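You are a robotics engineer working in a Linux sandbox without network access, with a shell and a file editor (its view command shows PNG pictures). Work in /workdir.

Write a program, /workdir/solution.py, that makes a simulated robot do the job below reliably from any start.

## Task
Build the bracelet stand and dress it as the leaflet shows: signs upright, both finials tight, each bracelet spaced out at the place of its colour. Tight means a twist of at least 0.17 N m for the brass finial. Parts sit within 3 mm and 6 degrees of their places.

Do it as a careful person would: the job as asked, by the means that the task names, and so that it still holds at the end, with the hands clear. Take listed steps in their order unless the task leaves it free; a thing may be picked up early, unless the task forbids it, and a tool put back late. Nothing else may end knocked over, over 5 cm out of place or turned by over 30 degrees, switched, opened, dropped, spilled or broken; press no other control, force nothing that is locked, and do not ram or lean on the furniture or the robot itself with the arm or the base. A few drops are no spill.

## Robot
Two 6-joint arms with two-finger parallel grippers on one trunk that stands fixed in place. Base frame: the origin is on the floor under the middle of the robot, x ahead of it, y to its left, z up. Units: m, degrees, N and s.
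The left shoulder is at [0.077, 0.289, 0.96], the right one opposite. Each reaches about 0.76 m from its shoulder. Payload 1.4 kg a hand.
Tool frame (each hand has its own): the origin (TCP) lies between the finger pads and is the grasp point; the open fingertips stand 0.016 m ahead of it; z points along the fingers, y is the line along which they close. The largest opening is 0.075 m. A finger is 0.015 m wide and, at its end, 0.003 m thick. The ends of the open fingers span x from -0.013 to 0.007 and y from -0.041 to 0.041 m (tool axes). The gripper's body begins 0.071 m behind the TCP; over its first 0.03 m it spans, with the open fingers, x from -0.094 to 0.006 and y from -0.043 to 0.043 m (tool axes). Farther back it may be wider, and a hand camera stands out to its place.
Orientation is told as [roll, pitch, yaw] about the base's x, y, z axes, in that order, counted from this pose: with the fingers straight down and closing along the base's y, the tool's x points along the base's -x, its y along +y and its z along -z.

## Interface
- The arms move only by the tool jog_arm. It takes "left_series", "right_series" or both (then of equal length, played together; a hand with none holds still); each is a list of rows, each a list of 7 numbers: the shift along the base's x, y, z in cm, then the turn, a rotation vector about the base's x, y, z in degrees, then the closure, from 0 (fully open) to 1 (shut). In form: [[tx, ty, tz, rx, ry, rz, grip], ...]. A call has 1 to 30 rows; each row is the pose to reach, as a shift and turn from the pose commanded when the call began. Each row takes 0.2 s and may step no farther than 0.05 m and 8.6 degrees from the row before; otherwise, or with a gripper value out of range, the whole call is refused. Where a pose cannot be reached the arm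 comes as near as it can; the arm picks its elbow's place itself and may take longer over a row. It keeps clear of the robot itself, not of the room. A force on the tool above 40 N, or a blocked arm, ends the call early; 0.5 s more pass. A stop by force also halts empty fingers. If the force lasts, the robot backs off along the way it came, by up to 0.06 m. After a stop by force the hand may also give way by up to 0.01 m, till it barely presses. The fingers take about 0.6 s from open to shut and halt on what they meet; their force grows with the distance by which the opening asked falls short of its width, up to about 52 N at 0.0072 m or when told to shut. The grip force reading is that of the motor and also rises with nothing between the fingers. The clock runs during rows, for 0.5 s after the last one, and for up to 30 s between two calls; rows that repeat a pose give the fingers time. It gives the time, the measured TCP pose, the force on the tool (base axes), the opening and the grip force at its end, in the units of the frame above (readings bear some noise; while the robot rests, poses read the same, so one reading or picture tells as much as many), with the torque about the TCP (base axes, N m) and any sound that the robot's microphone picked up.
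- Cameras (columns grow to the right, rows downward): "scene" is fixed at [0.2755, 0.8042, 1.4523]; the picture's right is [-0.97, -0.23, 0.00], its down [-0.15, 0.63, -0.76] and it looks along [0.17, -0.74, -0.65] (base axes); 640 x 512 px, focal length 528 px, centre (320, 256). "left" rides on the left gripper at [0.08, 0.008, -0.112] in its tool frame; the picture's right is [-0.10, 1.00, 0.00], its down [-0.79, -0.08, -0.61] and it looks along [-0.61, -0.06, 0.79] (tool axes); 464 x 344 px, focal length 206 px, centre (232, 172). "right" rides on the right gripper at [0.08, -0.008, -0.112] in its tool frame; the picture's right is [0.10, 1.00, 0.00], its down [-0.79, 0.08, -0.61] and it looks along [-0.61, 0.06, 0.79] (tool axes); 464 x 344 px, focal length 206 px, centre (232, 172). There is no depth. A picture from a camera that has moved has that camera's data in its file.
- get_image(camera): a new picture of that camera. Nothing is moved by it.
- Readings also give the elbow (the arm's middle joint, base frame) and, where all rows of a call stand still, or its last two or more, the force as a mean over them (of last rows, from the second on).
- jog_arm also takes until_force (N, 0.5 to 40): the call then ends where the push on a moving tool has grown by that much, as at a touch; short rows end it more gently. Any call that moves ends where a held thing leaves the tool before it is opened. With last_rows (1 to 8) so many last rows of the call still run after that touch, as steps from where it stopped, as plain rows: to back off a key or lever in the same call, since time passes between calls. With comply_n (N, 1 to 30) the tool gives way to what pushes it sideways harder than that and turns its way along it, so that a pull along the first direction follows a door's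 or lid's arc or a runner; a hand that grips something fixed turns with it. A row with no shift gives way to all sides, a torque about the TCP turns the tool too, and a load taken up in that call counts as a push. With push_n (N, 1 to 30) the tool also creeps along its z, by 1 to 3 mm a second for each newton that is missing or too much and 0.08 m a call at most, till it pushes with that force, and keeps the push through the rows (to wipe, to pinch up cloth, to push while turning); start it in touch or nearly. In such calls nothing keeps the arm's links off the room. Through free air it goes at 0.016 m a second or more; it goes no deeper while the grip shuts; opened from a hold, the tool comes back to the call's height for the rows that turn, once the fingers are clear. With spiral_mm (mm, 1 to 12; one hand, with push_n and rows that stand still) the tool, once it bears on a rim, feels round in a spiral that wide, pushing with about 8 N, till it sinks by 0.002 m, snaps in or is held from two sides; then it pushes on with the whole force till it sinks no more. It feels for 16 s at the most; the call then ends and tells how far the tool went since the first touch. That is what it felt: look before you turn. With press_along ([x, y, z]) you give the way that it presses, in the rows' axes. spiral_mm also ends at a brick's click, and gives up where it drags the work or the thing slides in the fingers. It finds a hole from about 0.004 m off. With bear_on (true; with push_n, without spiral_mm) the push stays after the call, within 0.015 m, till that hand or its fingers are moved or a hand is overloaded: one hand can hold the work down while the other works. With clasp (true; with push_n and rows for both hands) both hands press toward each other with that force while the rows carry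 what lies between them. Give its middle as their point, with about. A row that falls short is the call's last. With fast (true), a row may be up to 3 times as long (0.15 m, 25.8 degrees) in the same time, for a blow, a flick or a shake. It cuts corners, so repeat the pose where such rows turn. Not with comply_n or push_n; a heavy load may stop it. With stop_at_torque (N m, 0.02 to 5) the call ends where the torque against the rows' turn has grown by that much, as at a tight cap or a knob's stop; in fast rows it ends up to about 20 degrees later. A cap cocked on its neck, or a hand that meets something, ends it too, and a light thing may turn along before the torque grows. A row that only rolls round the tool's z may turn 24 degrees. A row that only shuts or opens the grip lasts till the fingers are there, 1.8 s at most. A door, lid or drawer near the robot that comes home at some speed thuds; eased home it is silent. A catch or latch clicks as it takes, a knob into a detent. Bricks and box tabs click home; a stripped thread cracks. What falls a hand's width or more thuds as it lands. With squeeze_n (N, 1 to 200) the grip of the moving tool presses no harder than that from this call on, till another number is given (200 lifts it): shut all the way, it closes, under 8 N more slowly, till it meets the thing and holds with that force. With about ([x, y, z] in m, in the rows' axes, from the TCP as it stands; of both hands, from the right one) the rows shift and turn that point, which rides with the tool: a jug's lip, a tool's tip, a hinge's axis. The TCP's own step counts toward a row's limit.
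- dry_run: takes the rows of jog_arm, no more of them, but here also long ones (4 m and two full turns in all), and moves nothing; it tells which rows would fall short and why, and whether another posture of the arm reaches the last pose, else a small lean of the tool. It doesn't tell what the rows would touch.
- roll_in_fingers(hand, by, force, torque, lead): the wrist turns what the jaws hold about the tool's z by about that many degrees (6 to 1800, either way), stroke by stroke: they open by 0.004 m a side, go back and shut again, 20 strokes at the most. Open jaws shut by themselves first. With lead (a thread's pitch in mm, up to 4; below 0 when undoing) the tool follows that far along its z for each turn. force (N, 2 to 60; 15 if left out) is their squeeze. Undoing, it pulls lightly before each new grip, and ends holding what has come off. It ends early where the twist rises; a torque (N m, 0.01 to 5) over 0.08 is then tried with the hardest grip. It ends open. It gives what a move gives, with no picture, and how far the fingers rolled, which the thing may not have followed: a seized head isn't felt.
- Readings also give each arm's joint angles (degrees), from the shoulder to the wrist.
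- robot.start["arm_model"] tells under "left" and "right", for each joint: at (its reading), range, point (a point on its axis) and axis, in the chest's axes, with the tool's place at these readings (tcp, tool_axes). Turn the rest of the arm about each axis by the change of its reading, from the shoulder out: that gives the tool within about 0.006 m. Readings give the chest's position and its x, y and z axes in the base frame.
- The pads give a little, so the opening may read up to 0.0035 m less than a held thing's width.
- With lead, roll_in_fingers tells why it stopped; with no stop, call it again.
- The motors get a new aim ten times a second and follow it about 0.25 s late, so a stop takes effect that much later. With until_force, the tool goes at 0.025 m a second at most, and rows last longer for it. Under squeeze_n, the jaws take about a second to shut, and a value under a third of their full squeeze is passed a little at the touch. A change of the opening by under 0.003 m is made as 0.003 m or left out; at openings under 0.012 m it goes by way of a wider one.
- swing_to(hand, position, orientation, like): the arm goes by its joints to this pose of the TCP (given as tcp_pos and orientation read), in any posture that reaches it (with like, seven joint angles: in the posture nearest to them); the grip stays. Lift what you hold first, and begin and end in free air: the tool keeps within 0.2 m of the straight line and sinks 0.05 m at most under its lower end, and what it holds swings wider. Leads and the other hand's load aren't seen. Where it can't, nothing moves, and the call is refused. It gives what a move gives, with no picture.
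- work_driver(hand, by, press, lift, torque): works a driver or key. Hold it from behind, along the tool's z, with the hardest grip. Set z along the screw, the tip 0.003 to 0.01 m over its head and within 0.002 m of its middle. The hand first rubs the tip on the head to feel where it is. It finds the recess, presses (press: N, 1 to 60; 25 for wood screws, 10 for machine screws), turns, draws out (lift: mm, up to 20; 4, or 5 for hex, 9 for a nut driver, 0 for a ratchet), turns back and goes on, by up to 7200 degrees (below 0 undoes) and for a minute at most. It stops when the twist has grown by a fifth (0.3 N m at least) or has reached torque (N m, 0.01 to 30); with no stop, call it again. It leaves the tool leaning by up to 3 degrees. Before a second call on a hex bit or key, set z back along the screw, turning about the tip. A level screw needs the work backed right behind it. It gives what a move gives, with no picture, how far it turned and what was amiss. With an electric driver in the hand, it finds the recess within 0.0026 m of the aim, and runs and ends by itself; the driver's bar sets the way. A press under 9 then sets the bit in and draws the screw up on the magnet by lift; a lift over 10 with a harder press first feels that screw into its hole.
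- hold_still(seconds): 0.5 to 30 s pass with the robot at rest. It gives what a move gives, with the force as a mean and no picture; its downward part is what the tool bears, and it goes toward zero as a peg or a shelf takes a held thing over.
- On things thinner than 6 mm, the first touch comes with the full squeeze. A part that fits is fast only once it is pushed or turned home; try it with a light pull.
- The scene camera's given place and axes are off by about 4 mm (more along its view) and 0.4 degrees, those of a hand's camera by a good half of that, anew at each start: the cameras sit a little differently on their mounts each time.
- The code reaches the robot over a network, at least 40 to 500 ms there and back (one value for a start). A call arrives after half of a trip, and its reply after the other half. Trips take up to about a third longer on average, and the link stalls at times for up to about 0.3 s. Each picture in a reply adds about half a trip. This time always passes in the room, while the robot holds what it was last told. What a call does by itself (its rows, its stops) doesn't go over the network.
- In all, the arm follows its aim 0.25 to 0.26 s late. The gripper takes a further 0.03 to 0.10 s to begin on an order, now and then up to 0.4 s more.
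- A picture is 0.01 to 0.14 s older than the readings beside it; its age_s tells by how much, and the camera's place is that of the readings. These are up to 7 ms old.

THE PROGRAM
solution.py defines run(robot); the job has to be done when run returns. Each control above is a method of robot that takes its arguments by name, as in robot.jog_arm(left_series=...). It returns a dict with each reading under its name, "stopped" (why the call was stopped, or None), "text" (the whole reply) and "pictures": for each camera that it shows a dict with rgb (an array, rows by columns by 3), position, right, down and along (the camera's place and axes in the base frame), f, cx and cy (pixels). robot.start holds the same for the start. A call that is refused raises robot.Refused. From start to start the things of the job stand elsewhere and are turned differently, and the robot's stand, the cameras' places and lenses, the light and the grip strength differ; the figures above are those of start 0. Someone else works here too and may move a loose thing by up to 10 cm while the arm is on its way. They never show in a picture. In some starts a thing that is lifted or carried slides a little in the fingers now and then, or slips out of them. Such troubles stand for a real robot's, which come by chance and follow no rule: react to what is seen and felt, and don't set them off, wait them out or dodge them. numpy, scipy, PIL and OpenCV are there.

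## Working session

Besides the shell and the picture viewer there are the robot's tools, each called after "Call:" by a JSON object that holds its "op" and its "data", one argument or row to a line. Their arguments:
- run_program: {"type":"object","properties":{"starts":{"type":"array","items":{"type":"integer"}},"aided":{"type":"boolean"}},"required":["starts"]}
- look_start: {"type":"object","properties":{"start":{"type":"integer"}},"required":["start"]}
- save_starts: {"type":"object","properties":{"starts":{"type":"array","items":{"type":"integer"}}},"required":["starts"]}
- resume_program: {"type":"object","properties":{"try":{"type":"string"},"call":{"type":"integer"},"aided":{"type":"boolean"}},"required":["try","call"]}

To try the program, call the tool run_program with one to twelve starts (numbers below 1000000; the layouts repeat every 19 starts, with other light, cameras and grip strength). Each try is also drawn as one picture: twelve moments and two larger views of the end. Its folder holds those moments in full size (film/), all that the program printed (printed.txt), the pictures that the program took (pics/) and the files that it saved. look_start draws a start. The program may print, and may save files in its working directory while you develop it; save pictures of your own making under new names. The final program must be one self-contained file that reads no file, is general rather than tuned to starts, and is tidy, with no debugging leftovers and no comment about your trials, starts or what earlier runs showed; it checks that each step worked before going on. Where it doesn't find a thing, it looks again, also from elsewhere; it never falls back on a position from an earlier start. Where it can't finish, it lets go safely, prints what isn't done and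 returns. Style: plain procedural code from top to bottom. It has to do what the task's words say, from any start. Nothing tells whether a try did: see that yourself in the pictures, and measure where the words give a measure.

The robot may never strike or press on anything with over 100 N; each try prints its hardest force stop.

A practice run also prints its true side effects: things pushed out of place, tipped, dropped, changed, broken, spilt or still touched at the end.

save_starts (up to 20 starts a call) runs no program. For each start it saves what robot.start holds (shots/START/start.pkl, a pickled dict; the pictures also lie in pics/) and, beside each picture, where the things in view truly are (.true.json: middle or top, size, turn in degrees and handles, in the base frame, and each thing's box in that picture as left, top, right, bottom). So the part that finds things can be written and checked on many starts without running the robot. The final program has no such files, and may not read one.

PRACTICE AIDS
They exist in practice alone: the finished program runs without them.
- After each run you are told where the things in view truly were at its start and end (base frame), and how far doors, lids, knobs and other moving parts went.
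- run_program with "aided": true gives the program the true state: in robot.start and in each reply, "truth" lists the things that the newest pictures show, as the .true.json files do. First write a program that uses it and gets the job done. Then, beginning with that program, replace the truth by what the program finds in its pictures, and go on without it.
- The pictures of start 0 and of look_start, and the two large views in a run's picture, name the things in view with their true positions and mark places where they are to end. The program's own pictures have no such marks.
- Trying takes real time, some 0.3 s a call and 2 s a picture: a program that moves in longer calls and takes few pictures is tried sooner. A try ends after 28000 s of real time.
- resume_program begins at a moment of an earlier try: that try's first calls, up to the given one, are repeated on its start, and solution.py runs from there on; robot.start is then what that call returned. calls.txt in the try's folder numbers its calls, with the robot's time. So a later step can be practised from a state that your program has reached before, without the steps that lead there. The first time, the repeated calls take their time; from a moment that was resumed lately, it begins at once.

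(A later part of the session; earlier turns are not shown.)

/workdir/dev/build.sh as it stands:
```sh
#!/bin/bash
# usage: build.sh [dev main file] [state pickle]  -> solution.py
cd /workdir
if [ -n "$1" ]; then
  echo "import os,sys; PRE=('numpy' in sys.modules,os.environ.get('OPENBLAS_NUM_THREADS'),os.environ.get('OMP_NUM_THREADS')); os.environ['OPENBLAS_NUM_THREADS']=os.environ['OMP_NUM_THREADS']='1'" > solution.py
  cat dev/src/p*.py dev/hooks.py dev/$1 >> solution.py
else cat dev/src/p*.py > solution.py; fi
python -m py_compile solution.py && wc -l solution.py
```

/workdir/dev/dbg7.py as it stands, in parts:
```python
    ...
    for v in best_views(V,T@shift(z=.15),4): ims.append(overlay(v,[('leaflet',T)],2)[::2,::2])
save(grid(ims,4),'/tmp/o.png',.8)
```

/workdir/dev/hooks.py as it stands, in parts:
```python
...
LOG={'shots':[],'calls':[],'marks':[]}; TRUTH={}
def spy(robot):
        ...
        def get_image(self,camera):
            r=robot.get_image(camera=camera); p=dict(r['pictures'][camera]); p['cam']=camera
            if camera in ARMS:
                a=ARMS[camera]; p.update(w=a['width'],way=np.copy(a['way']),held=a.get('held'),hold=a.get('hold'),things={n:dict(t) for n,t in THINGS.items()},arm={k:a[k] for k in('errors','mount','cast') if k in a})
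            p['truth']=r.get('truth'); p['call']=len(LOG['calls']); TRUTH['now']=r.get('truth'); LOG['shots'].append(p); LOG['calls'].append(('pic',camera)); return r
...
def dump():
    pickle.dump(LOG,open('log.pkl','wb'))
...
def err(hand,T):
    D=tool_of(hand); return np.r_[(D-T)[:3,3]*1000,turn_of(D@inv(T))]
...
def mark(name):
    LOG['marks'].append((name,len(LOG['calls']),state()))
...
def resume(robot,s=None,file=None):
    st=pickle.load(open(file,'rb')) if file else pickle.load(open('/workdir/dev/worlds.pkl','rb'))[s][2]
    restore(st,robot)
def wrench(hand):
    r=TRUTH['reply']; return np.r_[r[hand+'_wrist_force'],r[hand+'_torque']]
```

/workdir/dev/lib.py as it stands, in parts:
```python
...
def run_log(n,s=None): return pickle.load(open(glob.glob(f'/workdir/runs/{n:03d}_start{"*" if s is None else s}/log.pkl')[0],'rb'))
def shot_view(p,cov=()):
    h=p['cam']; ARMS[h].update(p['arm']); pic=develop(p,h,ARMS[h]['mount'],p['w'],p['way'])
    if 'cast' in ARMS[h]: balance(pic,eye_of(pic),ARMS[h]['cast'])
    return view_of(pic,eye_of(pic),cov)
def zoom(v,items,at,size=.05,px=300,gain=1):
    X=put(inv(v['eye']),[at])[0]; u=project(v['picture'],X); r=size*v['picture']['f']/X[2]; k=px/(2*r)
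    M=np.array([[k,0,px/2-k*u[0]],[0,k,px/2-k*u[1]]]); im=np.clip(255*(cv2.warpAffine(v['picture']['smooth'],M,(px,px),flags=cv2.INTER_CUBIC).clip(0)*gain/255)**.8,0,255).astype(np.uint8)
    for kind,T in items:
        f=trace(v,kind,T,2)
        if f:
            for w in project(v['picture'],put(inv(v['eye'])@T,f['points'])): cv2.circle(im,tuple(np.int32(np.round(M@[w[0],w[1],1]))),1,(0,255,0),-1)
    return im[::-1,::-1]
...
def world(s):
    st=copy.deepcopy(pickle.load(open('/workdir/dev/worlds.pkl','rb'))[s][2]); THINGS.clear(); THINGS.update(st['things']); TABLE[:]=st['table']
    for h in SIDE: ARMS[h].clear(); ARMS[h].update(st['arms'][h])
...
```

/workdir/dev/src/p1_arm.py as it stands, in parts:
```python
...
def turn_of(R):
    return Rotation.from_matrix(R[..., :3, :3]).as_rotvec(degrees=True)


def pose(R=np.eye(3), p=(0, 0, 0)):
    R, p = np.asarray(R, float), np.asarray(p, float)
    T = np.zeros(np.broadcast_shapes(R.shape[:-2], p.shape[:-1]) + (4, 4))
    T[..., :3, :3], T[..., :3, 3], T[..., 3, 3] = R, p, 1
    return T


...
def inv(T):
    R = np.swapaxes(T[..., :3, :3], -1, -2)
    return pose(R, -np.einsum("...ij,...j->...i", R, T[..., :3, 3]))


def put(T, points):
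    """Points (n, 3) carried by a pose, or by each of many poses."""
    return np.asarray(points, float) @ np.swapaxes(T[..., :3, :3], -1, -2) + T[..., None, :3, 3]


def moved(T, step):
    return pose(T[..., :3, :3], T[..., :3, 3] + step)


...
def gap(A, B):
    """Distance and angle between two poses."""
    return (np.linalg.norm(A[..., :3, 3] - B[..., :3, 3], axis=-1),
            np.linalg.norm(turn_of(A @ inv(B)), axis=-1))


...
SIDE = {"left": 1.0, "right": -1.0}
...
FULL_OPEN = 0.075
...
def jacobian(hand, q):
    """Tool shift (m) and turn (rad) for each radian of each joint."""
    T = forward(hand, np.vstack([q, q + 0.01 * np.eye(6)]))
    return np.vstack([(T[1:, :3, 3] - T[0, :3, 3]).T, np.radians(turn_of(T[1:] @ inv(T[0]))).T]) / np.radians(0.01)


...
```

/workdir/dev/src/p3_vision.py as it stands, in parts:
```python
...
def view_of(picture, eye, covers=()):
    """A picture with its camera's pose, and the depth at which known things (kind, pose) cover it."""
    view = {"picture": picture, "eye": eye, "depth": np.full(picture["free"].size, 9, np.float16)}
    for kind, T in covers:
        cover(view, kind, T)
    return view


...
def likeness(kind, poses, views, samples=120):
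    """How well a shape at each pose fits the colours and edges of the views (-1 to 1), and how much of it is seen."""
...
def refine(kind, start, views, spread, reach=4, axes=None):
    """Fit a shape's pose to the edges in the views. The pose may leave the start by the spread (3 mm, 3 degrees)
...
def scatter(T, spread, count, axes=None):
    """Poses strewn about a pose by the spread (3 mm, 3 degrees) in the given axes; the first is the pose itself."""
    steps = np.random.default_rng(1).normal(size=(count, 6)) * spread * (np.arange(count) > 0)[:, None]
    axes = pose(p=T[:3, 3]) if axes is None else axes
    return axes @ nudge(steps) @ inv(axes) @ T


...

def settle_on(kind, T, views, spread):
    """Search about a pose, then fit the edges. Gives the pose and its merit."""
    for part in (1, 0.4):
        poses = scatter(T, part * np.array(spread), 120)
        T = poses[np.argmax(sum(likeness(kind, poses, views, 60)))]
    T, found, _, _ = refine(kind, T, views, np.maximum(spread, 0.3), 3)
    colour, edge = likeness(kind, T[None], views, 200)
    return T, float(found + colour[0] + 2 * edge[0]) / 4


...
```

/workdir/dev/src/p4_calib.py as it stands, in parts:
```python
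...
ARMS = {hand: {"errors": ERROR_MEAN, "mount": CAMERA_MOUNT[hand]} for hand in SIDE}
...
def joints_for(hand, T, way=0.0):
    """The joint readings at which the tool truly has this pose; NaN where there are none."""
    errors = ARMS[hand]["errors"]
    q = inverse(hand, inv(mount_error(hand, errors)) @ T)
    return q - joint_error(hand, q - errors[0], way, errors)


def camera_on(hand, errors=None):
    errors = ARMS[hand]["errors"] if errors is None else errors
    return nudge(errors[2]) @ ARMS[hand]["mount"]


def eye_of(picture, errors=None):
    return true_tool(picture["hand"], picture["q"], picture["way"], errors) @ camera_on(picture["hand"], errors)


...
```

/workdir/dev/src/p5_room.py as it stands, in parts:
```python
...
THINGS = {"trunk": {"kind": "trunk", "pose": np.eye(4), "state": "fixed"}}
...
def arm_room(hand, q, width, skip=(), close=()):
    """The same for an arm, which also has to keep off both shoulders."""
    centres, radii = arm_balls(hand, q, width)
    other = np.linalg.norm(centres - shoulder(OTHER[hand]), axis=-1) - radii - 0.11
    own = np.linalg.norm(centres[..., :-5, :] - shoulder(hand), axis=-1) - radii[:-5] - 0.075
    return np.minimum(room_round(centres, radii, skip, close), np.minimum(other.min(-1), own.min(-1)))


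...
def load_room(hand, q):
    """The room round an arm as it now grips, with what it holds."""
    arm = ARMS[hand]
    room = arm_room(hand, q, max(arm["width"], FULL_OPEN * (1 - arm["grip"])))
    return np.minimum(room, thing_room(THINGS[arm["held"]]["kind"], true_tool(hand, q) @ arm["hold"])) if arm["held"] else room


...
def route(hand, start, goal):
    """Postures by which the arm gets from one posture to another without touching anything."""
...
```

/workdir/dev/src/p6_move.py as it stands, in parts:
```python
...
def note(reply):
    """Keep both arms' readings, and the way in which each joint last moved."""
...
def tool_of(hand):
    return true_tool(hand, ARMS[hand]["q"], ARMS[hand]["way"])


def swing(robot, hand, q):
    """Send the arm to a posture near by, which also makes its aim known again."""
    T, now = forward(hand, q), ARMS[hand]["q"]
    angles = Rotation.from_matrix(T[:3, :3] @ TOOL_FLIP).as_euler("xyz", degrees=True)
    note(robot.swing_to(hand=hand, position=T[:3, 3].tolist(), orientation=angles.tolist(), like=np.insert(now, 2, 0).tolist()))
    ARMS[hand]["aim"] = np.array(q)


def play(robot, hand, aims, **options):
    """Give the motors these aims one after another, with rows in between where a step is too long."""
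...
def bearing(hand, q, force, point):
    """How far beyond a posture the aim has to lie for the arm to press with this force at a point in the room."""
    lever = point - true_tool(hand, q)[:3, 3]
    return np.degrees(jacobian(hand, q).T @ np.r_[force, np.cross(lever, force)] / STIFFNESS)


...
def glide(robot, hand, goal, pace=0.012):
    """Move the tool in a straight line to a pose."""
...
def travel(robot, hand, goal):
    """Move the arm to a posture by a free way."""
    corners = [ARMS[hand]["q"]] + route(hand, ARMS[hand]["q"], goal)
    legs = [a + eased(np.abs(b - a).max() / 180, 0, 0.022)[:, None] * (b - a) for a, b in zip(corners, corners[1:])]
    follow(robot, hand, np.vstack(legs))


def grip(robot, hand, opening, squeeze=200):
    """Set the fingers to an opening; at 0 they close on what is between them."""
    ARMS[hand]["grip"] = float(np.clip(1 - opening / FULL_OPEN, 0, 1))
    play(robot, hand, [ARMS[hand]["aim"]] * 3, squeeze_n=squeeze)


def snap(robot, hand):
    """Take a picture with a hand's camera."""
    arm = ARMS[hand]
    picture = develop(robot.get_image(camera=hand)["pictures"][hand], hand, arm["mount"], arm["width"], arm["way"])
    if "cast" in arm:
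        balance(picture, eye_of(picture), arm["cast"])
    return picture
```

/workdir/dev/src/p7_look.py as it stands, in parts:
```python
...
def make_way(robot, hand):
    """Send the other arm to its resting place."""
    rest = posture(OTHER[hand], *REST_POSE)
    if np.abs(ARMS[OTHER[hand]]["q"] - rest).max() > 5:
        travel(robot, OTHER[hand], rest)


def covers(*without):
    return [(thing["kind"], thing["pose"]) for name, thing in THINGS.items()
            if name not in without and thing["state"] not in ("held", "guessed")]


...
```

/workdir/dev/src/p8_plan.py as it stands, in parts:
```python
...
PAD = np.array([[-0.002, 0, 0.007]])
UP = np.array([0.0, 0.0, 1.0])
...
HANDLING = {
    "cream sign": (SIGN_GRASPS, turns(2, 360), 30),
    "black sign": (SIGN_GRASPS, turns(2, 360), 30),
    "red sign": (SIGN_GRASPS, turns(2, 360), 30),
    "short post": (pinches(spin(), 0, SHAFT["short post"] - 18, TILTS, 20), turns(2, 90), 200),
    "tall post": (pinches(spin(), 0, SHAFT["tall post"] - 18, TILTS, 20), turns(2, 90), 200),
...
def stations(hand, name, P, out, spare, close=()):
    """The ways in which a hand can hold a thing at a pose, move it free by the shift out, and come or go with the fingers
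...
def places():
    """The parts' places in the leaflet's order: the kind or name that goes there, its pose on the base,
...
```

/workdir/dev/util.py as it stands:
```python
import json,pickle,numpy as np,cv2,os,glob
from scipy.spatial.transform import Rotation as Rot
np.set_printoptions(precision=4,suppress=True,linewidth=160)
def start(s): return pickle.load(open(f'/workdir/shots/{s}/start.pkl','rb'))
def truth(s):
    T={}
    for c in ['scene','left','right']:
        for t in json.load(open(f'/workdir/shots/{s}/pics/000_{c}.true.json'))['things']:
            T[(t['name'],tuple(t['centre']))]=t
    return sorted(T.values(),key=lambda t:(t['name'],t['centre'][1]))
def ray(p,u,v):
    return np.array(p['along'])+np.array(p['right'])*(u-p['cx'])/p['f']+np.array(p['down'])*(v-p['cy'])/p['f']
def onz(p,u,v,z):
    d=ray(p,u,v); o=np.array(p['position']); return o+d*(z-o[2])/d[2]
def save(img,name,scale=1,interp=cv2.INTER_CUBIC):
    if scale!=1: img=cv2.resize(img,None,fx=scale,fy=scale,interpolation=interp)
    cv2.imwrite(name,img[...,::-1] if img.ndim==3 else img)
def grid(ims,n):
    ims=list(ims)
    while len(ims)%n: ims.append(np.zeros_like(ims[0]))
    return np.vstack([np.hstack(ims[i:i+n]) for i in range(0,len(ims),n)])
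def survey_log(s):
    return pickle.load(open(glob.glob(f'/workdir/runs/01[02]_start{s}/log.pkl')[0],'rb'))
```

View /workdir/runs/020_start14/pics/000_scene.png

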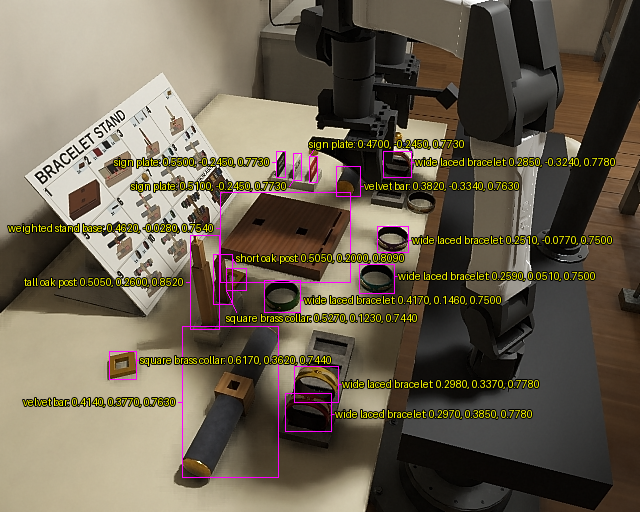

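```bash
cd /workdir; ls runs/019_start14; head -3 runs/019_start14/calls.txt; tail -2 runs/019_start14/calls.txt; cd dev; export OMP_NUM_THREADS=1 OPENBLAS_NUM_THREADS=1
cat > pl3.py <<'E'
from lib import *
s=int(sys.argv[1]); world(s); print(list(THINGS))
B=THINGS['base']['pose']
used=set()
for part,Q,out in places():
    names=[n for n in THINGS if (n==part or THINGS[n]['kind']==part) and n not in used]
    for name in names:
        t0=time.time()
        A={h:stations(h,name,THINGS[name]['pose'],.04*UP,.02,['rack','holder','tray 1','tray 2']) for h in SIDE}
        Z={h:stations(h,name,B@Q,B[:3,:3]@out,.007 if 'sign' in part else .016,['base',*used]) for h in SIDE}
        best=min([(A[h][g][0]+Z[h][g][0],h,g) for h in SIDE for g in A[h] if g in Z[h]],default=None)
        print(name,THINGS[name]['rest'],np.round(THINGS[name]['pose'][:2,3],2),best and (round(best[0],1),best[1],int(best[2])),{h[0]:(len(A[h]),len(Z[h])) for h in SIDE},round(time.time()-t0,1))
    used.add(name); THINGS[name]['pose']=B@Q
E
python pl3.py 14
```

```text
calls.txt
film
film.png
log.pkl
printed.txt
solution.py
1 1.7 s swing_to
2 3.5 s swing_to
3 7.6 s jog_arm
342 1070.5 s jog_arm
343 1074.2 s jog_arm
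['trunk', 'base', 'leaflet', 'bar 1', 'bar 2', 'tall post', 'short post', 'holder', 'red sign', 'cream sign', 'black sign', 'rack', 'tray 1', 'tray 2', 'collar 1', 'collar 2', 'finial 1', 'finial 2', 'green bracelet', 'purple bracelet', 'teal bracelet', 'blue bracelet', 'orange bracelet', 'yellow bracelet', 'red bracelet', 'white bracelet']
black sign upright [ 0.54 -0.24] (np.float64(0.3), 'right', 4) {'l': (0, 7), 'r': (5, 7)} 0.1
red sign upright [ 0.46 -0.24] (np.float64(0.6), 'right', 5) {'l': (0, 5), 'r': (6, 7)} 0.1
cream sign upright [ 0.5  -0.25] (np.float64(0.6), 'right', 5) {'l': (0, 7), 'r': (6, 6)} 0.1
tall post upright [0.5  0.26] (np.float64(0.7), 'left', 7) {'l': (9, 3), 'r': (0, 5)} 0.2
short post upright [0.5 0.2] (np.float64(0.3), 'left', 4) {'l': (9, 5), 'r': (0, 6)} 0.4
collar 1 upright [0.61 0.37] None {'l': (0, 1), 'r': (0, 1)} 0.1
collar 2 upright [0.52 0.12] (np.float64(3.3), 'left', 10) {'l': (10, 1), 'r': (1, 1)} 0.3
collar 1 upright [0.61 0.37] None {'l': (0, 5), 'r': (0, 5)} 0.3
bar 1 upright [0.4  0.38] (np.float64(0.6), 'left', 5) {'l': (25, 25), 'r': (0, 28)} 1.1
bar 2 upright [ 0.38 -0.34] (np.float64(0.6), 'right', 5) {'l': (0, 25), 'r': (25, 28)} 1.0
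bar 1 upright [0.4  0.38] (np.float64(3.4), 'left', 35) {'l': (25, 15), 'r': (0, 19)} 0.8
finial 1 upright [ 0.5  -0.38] (np.float64(0.5), 'right', 5) {'l': (0, 9), 'r': (9, 9)} 1.9
finial 2 upright [ 0.31 -0.52] (np.float64(1.4), 'right', 4) {'l': (0, 9), 'r': (9, 9)} 2.0
finial 1 upright [ 0.5  -0.38] (np.float64(0.8), 'right', 6) {'l': (0, 2), 'r': (9, 3)} 1.0
yellow bracelet upright [0.29 0.34] (np.float64(1.2), 'left', 5) {'l': (10, 4), 'r': (3, 14)} 1.9
teal bracelet lying [0.25 0.05] (np.float64(1.7), 'left', 10) {'l': (7, 14), 'r': (5, 4)} 1.9
purple bracelet lying [ 0.24 -0.08] (np.float64(1.4), 'right', 10) {'l': (5, 4), 'r': (7, 15)} 1.6
orange bracelet upright [ 0.28 -0.32] (np.float64(1.0), 'right', 5) {'l': (3, 15), 'r': (10, 4)} 1.8
white bracelet lying [ 0.2  -0.22] None {'l': (0, 5), 'r': (0, 14)} 1.8
red bracelet upright [0.29 0.39] (np.float64(0.7), 'left', 3) {'l': (12, 14), 'r': (0, 5)} 1.8
blue bracelet upright [ 0.28 -0.37] (np.float64(0.5), 'right', 3) {'l': (0, 6), 'r': (12, 15)} 1.8
green bracelet lying [0.41 0.15] (np.float64(1.5), 'left', 10) {'l': (6, 15), 'r': (1, 6)} 1.7
```

```bash
cd /workdir/dev; export OMP_NUM_THREADS=1 OPENBLAS_NUM_THREADS=1
python - <<'E'
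import re
p='src/p3_vision.py'; s=open(p).read()
s=s.replace('''def settle_on(kind, T, views, spread):
    """Search about a pose, then fit the edges. Gives the pose and its merit."""
    for part in (1, 0.4):
        poses = scatter(T, part * np.array(spread), 120)
        T = poses[np.argmax(sum(likeness(kind, poses, views, 60)))]
    T, found, _, _ = refine(kind, T, views, np.maximum(spread, 0.3), 3)''','''def settle_on(kind, T, views, spread, axes=None):
    """Search about a pose, then fit the edges. Gives the pose and its merit."""
    for part in (1, 0.4):
        poses = scatter(T, part * np.array(spread), 120, axes)
        T = poses[np.argmax(sum(likeness(kind, poses, views, 60)))]
    T, found, _, _ = refine(kind, T, views, np.maximum(spread, 0.3), 3, axes)''')
open(p,'w').write(s)
E
cat > src/p9_carry.py <<'E'


# ---------------------------------------------------------------- picking up and carrying

HOLDERS = ["rack", "holder", "tray 1", "tray 2"]
LIFT = 0.04 * UP


def glance(robot, hand, *without):
    """A view from where the hand is, in which what it holds covers its part."""
    picture, arm = snap(robot, hand), ARMS[hand]
    load = [(THINGS[arm["held"]]["kind"], tool_of(hand) @ arm["hold"])] if arm["held"] and arm["held"] not in without else []
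    return view_of(picture, eye_of(picture), covers(*without) + load)


def see_hold(hand, picture):
    """Fit how the held thing sits in the fingers. Gives the fit's merit."""
    arm = ARMS[hand]
    view = view_of(picture, camera_on(hand))
    arm["hold"], merit = settle_on(THINGS[arm["held"]]["kind"], arm["hold"], [view], [2, 0.3, 2, 0.4, 3, 0.4], pose(p=PAD[0]))
    return merit


def take(robot, hand, name, g, P, back, out):
    """Pick a thing up with one of its grasps."""
    thing, arm = THINGS[name], ARMS[hand]
    grasps, _, squeeze = HANDLING[thing["kind"]]
    G, width, _ = grasps[g]
    make_way(robot, hand)
    grip(robot, hand, min(width + 0.02, FULL_OPEN))
    travel(robot, hand, joints_for(hand, moved(P @ G, back)))
    for part in (0.4, 0.0):
        seen, merit = settle_on(thing["kind"], P, [glance(robot, hand, name)], [2.5, 2.5, 0.7, 0.3, 0.3, 3])
        print("  seen", np.r_[(seen - P)[:3, 3] * 1000, turn_of(seen @ inv(P))], round(merit, 2))
        P = seen
        glide(robot, hand, moved(P @ G, part * back))
    print("  at", err(hand, P @ G))
    grip(robot, hand, 0.0, squeeze)
    print("  width", arm["width"], width)
    hold = inv(tool_of(hand)) @ P
    arm["held"], arm["hold"], thing["state"] = name, pose(inv(G)[:3, :3], np.where([1, 0, 1], hold[:3, 3], inv(G)[:3, 3])), "held"
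    glide(robot, hand, moved(tool_of(hand), out))
    before = arm["hold"]
    merit = see_hold(hand, snap(robot, hand))
    D = arm["hold"] @ inv(before)
    print("  hold", np.r_[D[:3, 3] * 1000, turn_of(D)], round(merit, 2))
E
cat > ex10.py <<'E'
def tr(r,*keys):
    for t in r.get('truth') or []:
        if any(k in t['name'] for k in keys): print('   T',{a:b for a,b in t.items() if a in('name','centre','yaw','tilt')})
def run(robot):
    robot=spy(robot); resume(robot,14)
    try:
      for part,Q,out in places()[:5]:
        name=part; B=THINGS['base']['pose']; out=B[:3,:3]@out; print(name)
        fixed=[n for n,t in THINGS.items() if t['state']=='placed']+['base']
        A={h:stations(h,name,THINGS[name]['pose'],LIFT,.02,HOLDERS) for h in SIDE}
        Z={h:stations(h,name,B@Q,out,.007 if 'sign' in part else .016,fixed) for h in SIDE}
        _,h,g=min((A[h][g][0]+Z[h][g][0],h,g) for h in SIDE for g in A[h] if g in Z[h]); arm=ARMS[h]
        take(robot,h,name,g,*A[h][g][1:],LIFT)
        Q=inv(B)@Z[h][g][1]
        travel(robot,h,joints_for(h,moved(B@Q,out)@inv(arm['hold'])))
        for part_ in (1,):
            v=glance(robot,h,'base'); before=arm['hold']; m=see_hold(h,v['picture']); D=arm['hold']@inv(before); print('  hold',np.r_[D[:3,3]*1000,turn_of(D)],round(m,2))
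            B2,share,n,_=refine('base',B,[v],[3,3,2,.5,.5,1],5); print('  base',np.r_[(B2-B)[:3,3]*1000,turn_of(B2@inv(B))],share,n); B=B2
        goal=B@Q@inv(arm['hold'])
        glide(robot,h,moved(goal,out-.009*UP)); print('  hover',err(h,moved(goal,out-.009*UP)),wrench(h))
        r=robot.get_image(camera=h); tr(r,name.split()[-1],'base'); mark('hover '+name)
        r=robot.jog_arm(**{h+'_series':[[0,0,0,0,0,0,1]]*5},push_n=8,spiral_mm=5,press_along=[0,0,-1]); note(r); print(r['text'][:400].split('time_s')[0],r['stopped'])
        print('  end',err(h,goal),wrench(h))
        swing(robot,h,arm['q']); print('  swung',err(h,goal))
        THINGS[name].update(pose=tool_of(h)@arm['hold'],state='placed'); arm['held']=None
        grip(robot,h,arm['width']+.01); glide(robot,h,moved(tool_of(h),Z[h][g][2]))
        r=robot.get_image(camera=h); tr(r,name.split()[-1]); mark('placed '+name)
    except Exception: traceback.print_exc(limit=-2)
    dump()
E
./build.sh ex10.py
```

```text
1500 solution.py
```

Call:
{"op": "resume_program", "data": {
  "try": "018_start14",
  "call": 142,
  "aided": true
}}

```text
start 14: the program ran to its end; ended at 475 s after 36 calls; force stops 0; side effects: none; picture: runs/021_start14/film.png
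truly, at the start (base frame, m): weighted stand base middle [0.462, -0.028, 0.754], turned -93.0 degrees; short oak post middle [0.505, 0.2, 0.809], turned -90.0 degrees; square brass collar middle [0.527, 0.123, 0.744], turned 81.0 degrees; velvet bar middle [0.414, 0.377, 0.763], turned -92.0 degrees; tall oak post middle [0.505, 0.26, 0.852], turned -90.0 degrees; square brass collar middle [0.617, 0.362, 0.744], turned 33.0 degrees; velvet bar middle [0.382, -0.334, 0.763], turned -91.0 degrees; sign plate middle [0.51, -0.245, 0.773], turned -90.0 degrees; sign plate middle [0.55, -0.245, 0.773], turned -90.0 degrees; sign plate middle [0.47, -0.245, 0.773], turned -90.0 degrees; wide laced bracelet middle [0.285, -0.324, 0.778], turned -90.0 degrees; wide laced bracelet middle [0.259, 0.051, 0.75], turned 97.0 degrees; wide laced bracelet middle [0.298, 0.337, 0.778], turned -88.0 degrees; wide laced bracelet middle [0.251, -0.077, 0.75], turned 101.0 degrees; wide laced bracelet middle [0.417, 0.146, 0.75], turned 131.0 degrees; wide laced bracelet middle [0.297, 0.385, 0.778], turned -88.0 degrees
truly, at the end (base frame, m): weighted stand base middle [0.462, -0.028, 0.754], turned -93.0 degrees; short oak post middle [0.505, 0.2, 0.809], turned -90.0 degrees; square brass collar middle [0.527, 0.123, 0.744], turned 81.0 degrees; velvet bar middle [0.414, 0.377, 0.763], turned -92.0 degrees; tall oak post middle [0.505, 0.26, 0.852], turned -90.0 degrees; square brass collar middle [0.617, 0.362, 0.744], turned 33.0 degrees; velvet bar middle [0.382, -0.334, 0.763], turned -91.0 degrees; sign plate middle [0.51, -0.245, 0.773], turned -90.0 degrees; sign plate middle [0.331, -0.021, 0.742], turned -93.0 degrees; sign plate middle [0.305, -0.079, 0.753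], turned -92.0 degrees; wide laced bracelet middle [0.298, 0.337, 0.778], turned -88.0 degrees; wide laced bracelet middle [0.417, 0.146, 0.75], turned 131.0 degrees; wide laced bracelet middle [0.297, 0.385, 0.778], turned -88.0 degrees; brass finial middle [0.508, -0.381, 0.751], turned 136.0 degrees; bangle tray middle [0.285, -0.3, 0.748], turned -90.0 degrees; bangle tray middle [0.299, 0.313, 0.748], turned -88.0 degrees
 0.054
  hold [-2.32 -0.16  3.38 -0.5  -2.11 -0.49] 0.63
  hold [-1.35  0.19  2.84  0.3   6.75 -0.24] 0.69
  base [ 0.63 -0.52 -0.42  0.05 -0.03  0.02] 0.9487179487179487 153
  hover [-1.32  0.3  -0.03  0.04  0.35  0.15] [ 3.3   3.7  -0.6  -0.04  0.09  0.02]
   T {'name': 'weighted stand base', 'centre': [0.462, -0.028, 0.754], 'yaw': -93.0, 'tilt': 0}
   T {'name': 'sign plate', 'centre': [0.51, -0.245, 0.773], 'yaw': -90.0, 'tilt': 0}
   T {'name': 'sign plate', 'centre': [0.372, -0.023, 0.805], 'yaw': -101.0, 'tilt': 4}
   T {'name': 'sign plate', 'centre': [0.47, -0.245, 0.773], 'yaw': -90.0, 'tilt': 0}
 None
  end [ 2.83  6.42  3.19  0.78 -2.12  0.81] [-6.5  -6.8  10.4  -0.23 -0.03  0.01]
  swung [ 3.73  5.73  4.3   0.77 -2.22  0.81]
   T {'name': 'sign plate', 'centre': [0.51, -0.245, 0.773], 'yaw': -90.0, 'tilt': 0}
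   T {'name': 'sign plate', 'centre': [0.331, -0.022, 0.742], 'yaw': -93.0, 'tilt': 90}
   T {'name': 'sign plate', 'centre': [0.47, -0.245, 0.773], 'yaw': -90.0, 'tilt': 0}
red sign
  seen [ 0.8   0.12 -0.54  0.14  0.09 -1.06] 0.73
  seen [ 0.33 -0.58  0.06 -0.11 -0.31  0.7 ] 0.72
  at [-0.98  0.49  1.17 -0.03  0.04 -0.1 ]
  width 0.0528 0.054
  hold [ 0.84 -0.15 -1.19 -0.31 -0.49 -0.16] 0.79
  hold [ 0.02 -0.32 -0.14  0.14  0.28  0.29] 0.77
  base [ 0.86 -0.51 -0.46  0.18 -0.09  0.03] 0.9115646258503401 144
  hover [-1.51 -0.92 -1.   -0.15  0.33 -0.1 ] [ 0.5   0.8  -1.1  -0.05  0.07 -0.05]
   T {'name': 'weighted stand base', 'centre': [0.462, -0.028, 0.754], 'yaw': -93.0, 'tilt': 0}
   T {'name': 'sign plate', 'centre': [0.51, -0.245, 0.773], 'yaw': -90.0, 'tilt': 0}
   T {'name': 'sign plate', 'centre': [0.331, -0.022, 0.742], 'yaw': -93.0, 'tilt': 90}
   T {'name': 'sign plate', 'centre': [0.371, -0.088, 0.796], 'yaw': -93.0, 'tilt': 1}
 None
  end [ 1.81  3.55 11.26  0.72 -3.16  0.19] [-2.8  -4.1  10.6  -0.23  0.03  0.07]
  swung [ 2.5   2.66 12.37  0.62 -3.35  0.07]
   T {'name': 'sign plate', 'centre': [0.51, -0.245, 0.773], 'yaw': -90.0, 'tilt': 0}
   T {'name': 'sign plate', 'centre': [0.331, -0.021, 0.742], 'yaw': -93.0, 'tilt': 90}
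   T {'name': 'sign plate', 'centre': [0.305, -0.079, 0.753], 'yaw': -92.0, 'tilt': 114}
cream sign
Traceback (most recent call last):
  File "solution.py", line 1483, in run
    _,h,g=min((A[h][g][0]+Z[h][g][0],h,g) for h in SIDE for g in A[h] if g in Z[h]); arm=ARMS[h]
          ~~~^^^^^^^^^^^^^^^^^^^^^^^^^^^^^^^^^^^^^^^^^^^^^^^^^^^^^^^^^^^^^^^^^^^^^^
ValueError: min() iterable argument is empty
```

```bash
cd /workdir/dev; export OMP_NUM_THREADS=1 OPENBLAS_NUM_THREADS=1; head -8 ../runs/021_start14/printed.txt; rm -f /tmp/o.png
cat > sh1.py <<'E'
from lib import *
L=run_log(int(sys.argv[1])); ims=[]
idx=eval(sys.argv[2]) if len(sys.argv)>2 else range(len(L['shots']))
size=float(sys.argv[3]) if len(sys.argv)>3 else .06
for i in idx:
    p=L['shots'][i]; v=shot_view(p); h=p['cam']; T=v['eye']@inv(camera_on(h))
    items=[(t['kind'],T@p['hold'] if t['state']=='held' else t['pose']) for n,t in p['things'].items() if n not in('trunk','leaflet') and (t['state']=='held' or gap(t['pose'],T)[0]<.2)]
    im=np.ascontiguousarray(zoom(v,items if len(sys.argv)<5 else [],put(T,[[0,0,.02]])[0],size,330)); cv2.putText(im,str(i),(3,14),0,.5,(255,0,0)); ims.append(im)
save(grid(ims,4),'/tmp/o.png')
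E
python sh1.py 21; python - <<'E'
from lib import *
L=run_log(21)
for c in L['calls']:
    if c[0]=='jog_arm' and 'spiral_mm' in c[1]: print(c[2]['text'][:1500]); print(c[2].keys())
E
```

```text
black sign
  seen [-1.37  0.32 -1.07  0.06 -0.14  5.25] 0.56
  seen [ 0.7  -0.26 -0.47  0.14 -0.3   1.83] 0.58
  at [-0.59  0.5   1.04  0.08 -0.13 -0.16]
  width 0.0528 0.054
  hold [-2.32 -0.16  3.38 -0.5  -2.11 -0.49] 0.63
  hold [-1.35  0.19  2.84  0.3   6.75 -0.24] 0.69
  base [ 0.63 -0.52 -0.42  0.05 -0.03  0.02] 0.9487179487179487 153
time_s: 426.5
left_tcp_pos: [0.1704, 0.5198, 1.0503]
left_orientation: [-0.2, -10.3, 55.2]
left_wrist_force: [0.5, -0.6, 0.1]
left_mean force: [0.48, 0.22, 0.24]
left_torque: [0.01, 0.01, 0.02]
left_width: 0.0
left_grasp_force: 40.3
left_joint angles: [-63.0, -3.4, 0.0, 90.8, 82.4, 88.4, -7.8]
left_elbow: [0.062, 0.3039, 1.2241]
right_tcp_pos: [0.3719, -0.0157, 0.8204]
right_orientation: [0.1, -16.8, -3.1]
right_wrist_force: [-6.5, -6.8, 10.4]
right_mean force: [-1.24, -0.49, 9.63]
right_torque: [-0.23, -0.03, 0.01]
right_width: 0.0528
right_grasp_force: 30.9
right_joint angles: [42.9, 36.0, 0.0, 93.4, 38.8, 101.9, 44.7]
right_elbow: [0.188, -0.1809, 1.174]
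right joints allow a turn about the tool's z of: [70.0, -170.0]
the right tool went since the first touch: [-0.0001, 0.0009, -0.0003]
chest position: [-0.0002, -0.0001, 0.96]
chest axes: [[1.0, 0.0, 0.0002], [0.0, 1.0, 0.0], [-0.0002, 0.0, 1.0]]
dict_keys(['stopped', 'text', 'time_s', 'left_tcp_pos', 'left_orientation', 'left_wrist_force', 'left_mean force', 'left_torque', 'left_width', 'left_grasp_force', 'left_joint angles', 'left_elbow', 'right_tcp_pos', 'right_orientation', 'right_wrist_force', 'right_mean force', 'right_torque', 'right_width', 'right_grasp_force', 'right_joint angles', 'right_elbow', "right joints allow a turn about the tool's z of", 'the right tool went since the first touch', 'chest position', 'chest axes'])
time_s: 470.1
left_tcp_pos: [0.1699, 0.5197, 1.0503]
left_orientation: [-0.2, -10.3, 55.2]
left_wrist_force: [0.4, -0.1, 0.9]
left_mean force: [0.23, 0.06, 0.11]
left_torque: [0.0, -0.01, 0.01]
left_width: 0.0
left_grasp_force: 40.2
left_joint angles: [-63.1, -3.4, 0.0, 90.9, 82.4, 88.4, -7.8]
left_elbow: [0.062, 0.3039, 1.2241]
right_tcp_pos: [0.3729, -0.0826, 0.8215]
right_orientation: [0.0, -12.9, -2.8]
right_wrist_force: [-2.8, -4.1, 10.6]
right_mean force: [-0.46, -0.15, 9.96]
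right_torque: [-0.23, 0.03, 0.07]
right_width: 0.0528
right_grasp_force: 31.3
right_joint angles: [34.3, 29.9, 0.0, 102.9, 36.8, 97.7, 36.4]
right_elbow: [0.1849, -0.2148, 1.189]
right joints allow a turn about the tool's z of: [80.0, -160.0]
the right tool went since the first touch: [-0.0011, 0.0004, -0.0002]
chest position: [-0.0001, -0.0001, 0.96]
chest axes: [[1.0, 0.0, 0.0001], [0.0, 1.0, 0.0], [-0.0001, 0.0, 1.0]]
dict_keys(['stopped', 'text', 'time_s', 'left_tcp_pos', 'left_orientation', 'left_wrist_force', 'left_mean force', 'left_torque', 'left_width', 'left_grasp_force', 'left_joint angles', 'left_elbow', 'right_tcp_pos', 'right_orientation', 'right_wrist_force', 'right_mean force', 'right_torque', 'right_width', 'right_grasp_force', 'right_joint angles', 'right_elbow', "right joints allow a turn about the tool's z of", 'the right tool went since the first touch', 'chest position', 'chest axes'])
```

View /tmp/o.png

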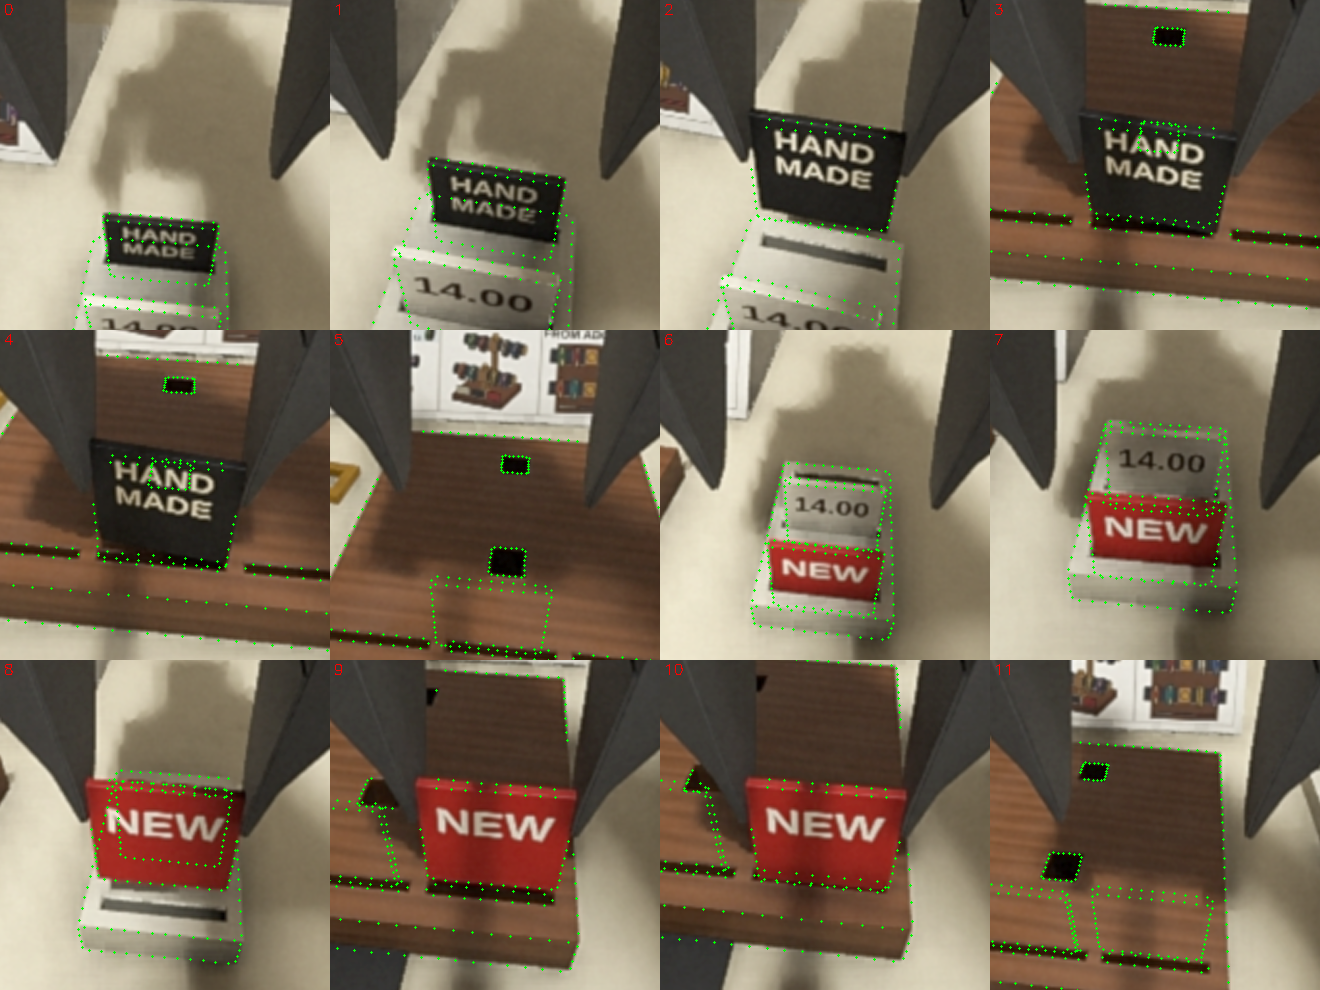

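```bash
cd /workdir/dev; export OMP_NUM_THREADS=1 OPENBLAS_NUM_THREADS=1; tail -22 ../runs/021_start14/calls.txt | tr '\n' ';'; rm -f /tmp/o.png; python - <<'E'
from lib import *
print([t for t in truth(14) if 'sign' in t['name']][0])
L=run_log(21); ims=[]
for i in (7,8,9,10,4,2):
    p=L['shots'][i]; v=shot_view(p); T=v['eye']@inv(camera_on('right'))
    ims.append(zoom(v,[],put(T,[[0,0,.025 if i!=7 else .05]])[0],.042,440))
save(grid(ims,3),'/tmp/o.png')
E
```

```text
157 427.3 s swing_to;158 428.5 s jog_arm;159 431.3 s jog_arm;160 431.3 s get_image;161 432.9 s jog_arm;162 436.5 s jog_arm;163 436.5 s get_image;164 438.9 s jog_arm;165 439.0 s get_image;166 441.2 s jog_arm;167 443.2 s jog_arm;168 445.6 s jog_arm;169 445.6 s get_image;170 449.7 s jog_arm;171 449.8 s get_image;172 451.6 s jog_arm;173 451.7 s get_image;174 470.1 s jog_arm;175 470.9 s swing_to;176 472.3 s jog_arm;177 475.0 s jog_arm;178 475.1 s get_image;{'name': 'sign plate', 'centre': [0.51, -0.245, 0.773], 'size': [0.054, 0.004, 0.054], 'yaw': -90.0, 'tilt': 0, 'foot_top_z': [0.746, 0.8]}
```

View /tmp/o.png

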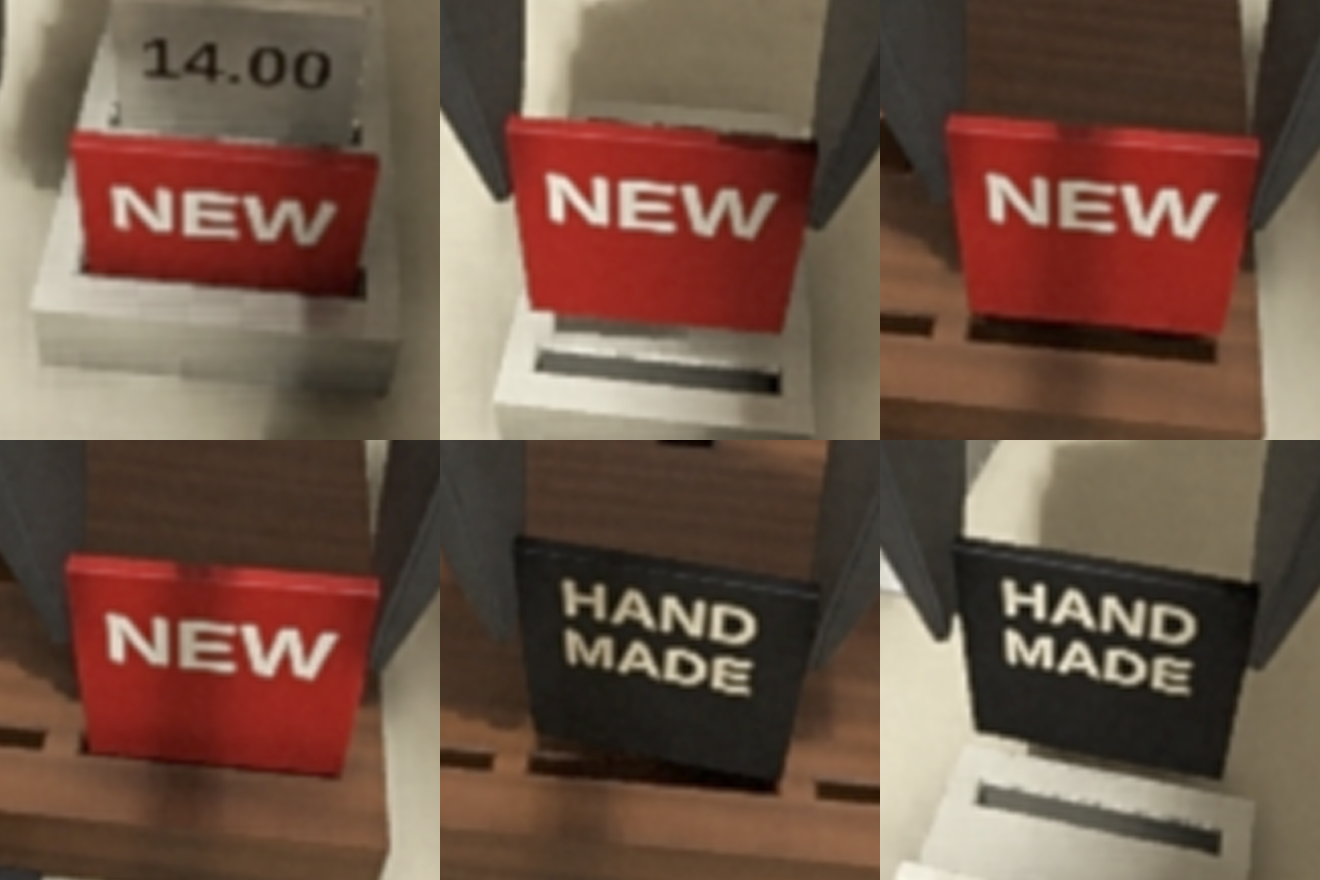

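```bash
cd /workdir/dev; cat > ex11.py <<'E'
def run(robot):
    robot=spy(robot); resume(robot,14); S=[]; rng=np.random.default_rng(0)
    try:
        h='left'; name='short post'; arm=ARMS[h]
        A=stations(h,name,THINGS[name]['pose'],LIFT,.02,HOLDERS); _,P,back=A[4]; G=moved(HANDLING[name][0][4][0],[0,0,-.012])
        grip(robot,h,.04); travel(robot,h,joints_for(h,moved(P@G,back))); glide(robot,h,P@G); grip(robot,h,0)
        q0=arm['q'].copy()
        for k in range(24):
            F=rng.normal(size=3)*[2.5,2.5,3]-[0,0,9]
            play(robot,h,[q0+bearing(h,q0,F,tool_of(h)[:3,3])+rng.normal(size=6)*[.3,.3,.3,1,1,2]]*4)
            r=robot.hold_still(seconds=.5); note(r)
            S.append((h,arm['aim'].copy(),arm['q'].copy(),wrench(h),F))
    except Exception: traceback.print_exc(limit=-2)
    LOG['S']=S; dump()
E
./build.sh ex11.py
```

```text
1485 solution.py
```

Call:
{"op": "resume_program", "data": {
  "try": "018_start14",
  "call": 142
}}

```text
start 14: the program ran to its end; ended at 385 s after 1 calls; force stops 0; side effects: none; picture: runs/022_start14/film.png
truly, at the start (base frame, m): weighted stand base middle [0.462, -0.028, 0.754], turned -93.0 degrees; short oak post middle [0.505, 0.2, 0.809], turned -90.0 degrees; square brass collar middle [0.527, 0.123, 0.744], turned 81.0 degrees; velvet bar middle [0.414, 0.377, 0.763], turned -92.0 degrees; tall oak post middle [0.505, 0.26, 0.852], turned -90.0 degrees; square brass collar middle [0.617, 0.362, 0.744], turned 33.0 degrees; velvet bar middle [0.382, -0.334, 0.763], turned -91.0 degrees; sign plate middle [0.51, -0.245, 0.773], turned -90.0 degrees; sign plate middle [0.55, -0.245, 0.773], turned -90.0 degrees; sign plate middle [0.47, -0.245, 0.773], turned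 -90.0 degrees; wide laced bracelet middle [0.285, -0.324, 0.778], turned -90.0 degrees; wide laced bracelet middle [0.259, 0.051, 0.75], turned 97.0 degrees; wide laced bracelet middle [0.298, 0.337, 0.778], turned -88.0 degrees; wide laced bracelet middle [0.251, -0.077, 0.75], turned 101.0 degrees; wide laced bracelet middle [0.417, 0.146, 0.75], turned 131.0 degrees; wide laced bracelet middle [0.297, 0.385, 0.778], turned -88.0 degrees
truly, at the end (base frame, m): weighted stand base middle [0.462, -0.028, 0.754], turned -93.0 degrees; short oak post middle [0.505, 0.2, 0.809], turned -90.0 degrees; square brass collar middle [0.527, 0.123, 0.744], turned 81.0 degrees; velvet bar middle [0.414, 0.377, 0.763], turned -92.0 degrees; tall oak post middle [0.505, 0.26, 0.852], turned -90.0 degrees; square brass collar middle [0.617, 0.362, 0.744], turned 33.0 degrees; velvet bar middle [0.382, -0.334, 0.763], turned -91.0 degrees; sign plate middle [0.51, -0.245, 0.773], turned -90.0 degrees; sign plate middle [0.55, -0.245, 0.773], turned -90.0 degrees; sign plate middle [0.47, -0.245, 0.773], turned -90.0 degrees; wide laced bracelet middle [0.298, 0.337, 0.778], turned -88.0 degrees; wide laced bracelet middle [0.297, 0.385, 0.778], turned -88.0 degrees; wide laced bracelet middle [0.285, -0.372, 0.778], turned -90.0 degrees; brass finial middle [0.508, -0.381, 0.751], turned 136.0 degrees; brass finial middle [0.311, -0.514, 0.751], turned 78.0 degrees; bangle tray middle [0.299, 0.313, 0.748], turned -88.0 degrees
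Traceback (most recent call last):
  File "solution.py", line 1051, in travel
    corners = [ARMS[hand]["q"]] + route(hand, ARMS[hand]["q"], goal)
                                  ~~~~~^^^^^^^^^^^^^^^^^^^^^^^^^^^^^
  File "solution.py", line 959, in route
    raise RuntimeError("no free way for the " + hand + " arm")
RuntimeError: no free way for the left arm
```

```bash
cd /workdir/dev; export OMP_NUM_THREADS=1 OPENBLAS_NUM_THREADS=1; python - <<'E'
from lib import *
S=run_log(22)['S']
D=np.array([np.radians(a-q) for h,a,q,w,F in S]); T=np.array([-jacobian(h,q).T@w for h,a,q,w,F in S])
for j in range(6):
    c=np.polyfit(D[:,j],T[:,j],1); print(j,c,np.std(T[:,j]-np.polyval(c,D[:,j])),np.degrees(D[:,j].std()))
for s in S[:8]: print(s[4].round(1),-s[3][:3],(s[2]-S[0][2]).round(2))
E
```

```text
Traceback (most recent call last):
  File "<stdin>", line 5, in <module>
IndexError: too many indices for array: array is 1-dimensional, but 2 were indexed
```

```bash
cd /workdir/dev; export OMP_NUM_THREADS=1 OPENBLAS_NUM_THREADS=1; python - <<'E'
from lib import *
world(14); h='left'; name='short post'
A=stations(h,name,THINGS[name]['pose'],LIFT,.02,HOLDERS); print({g:(round(a[0],1),a[2]) for g,a in A.items()})
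_,P,back=A[4]; ARMS[h].update(width=.04,grip=1-.04/.075)
for dz in (0,-.012):
    G=moved(HANDLING[name][0][4][0],[0,0,dz]); q=joints_for(h,moved(P@G,back)); print(q,load_room(h,q),load_room(h,ARMS[h]['q']))
    for n in THINGS:
        r=arm_room(h,q,.04,[m for m in THINGS if m!=n]+['table'])
        if r<.04: print(n,r)
    try: print(route(h,ARMS[h]['q'],q))
    except Exception as e: print(e)
E
```

```text
{np.int64(0): (np.float64(0.7), array([0.  , 0.  , 0.07])), np.int64(3): (np.float64(0.9), array([-0.0001,  0.0001,  0.07  ])), np.int64(4): (np.float64(0.8), array([-0.0122,  0.0004,  0.0689])), np.int64(5): (np.float64(0.8), array([-0.024 ,  0.0007,  0.0657])), np.int64(6): (np.float64(0.9), array([-0.0182,  0.0005,  0.0676])), np.int64(7): (np.float64(1.1), array([-0.024 ,  0.0007,  0.0658])), np.int64(8): (np.float64(1.4), array([-0.0296,  0.0008,  0.0634]))}
[14.0003 35.8682 78.1987 50.2299 93.8298 13.163 ] 0.01117431150831061 0.04
tall post 0.01117431150831061
short post 0.014701716886036149
[array([-40.0256,   3.9668,  88.6687,  80.1717,  86.7868,   7.9197]), array([14.9963, 26.0459, 73.9657, 55.9162, 84.2769, 16.2482]), array([14.0003, 35.8682, 78.1987, 50.2299, 93.8298, 13.163 ])]
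[14.0025 36.4579 80.0202 47.8198 93.8302 13.1651] 0.011174021597719894 0.04
tall post 0.011174021597719894
short post 0.012993718034082648
no free way for the left arm
```

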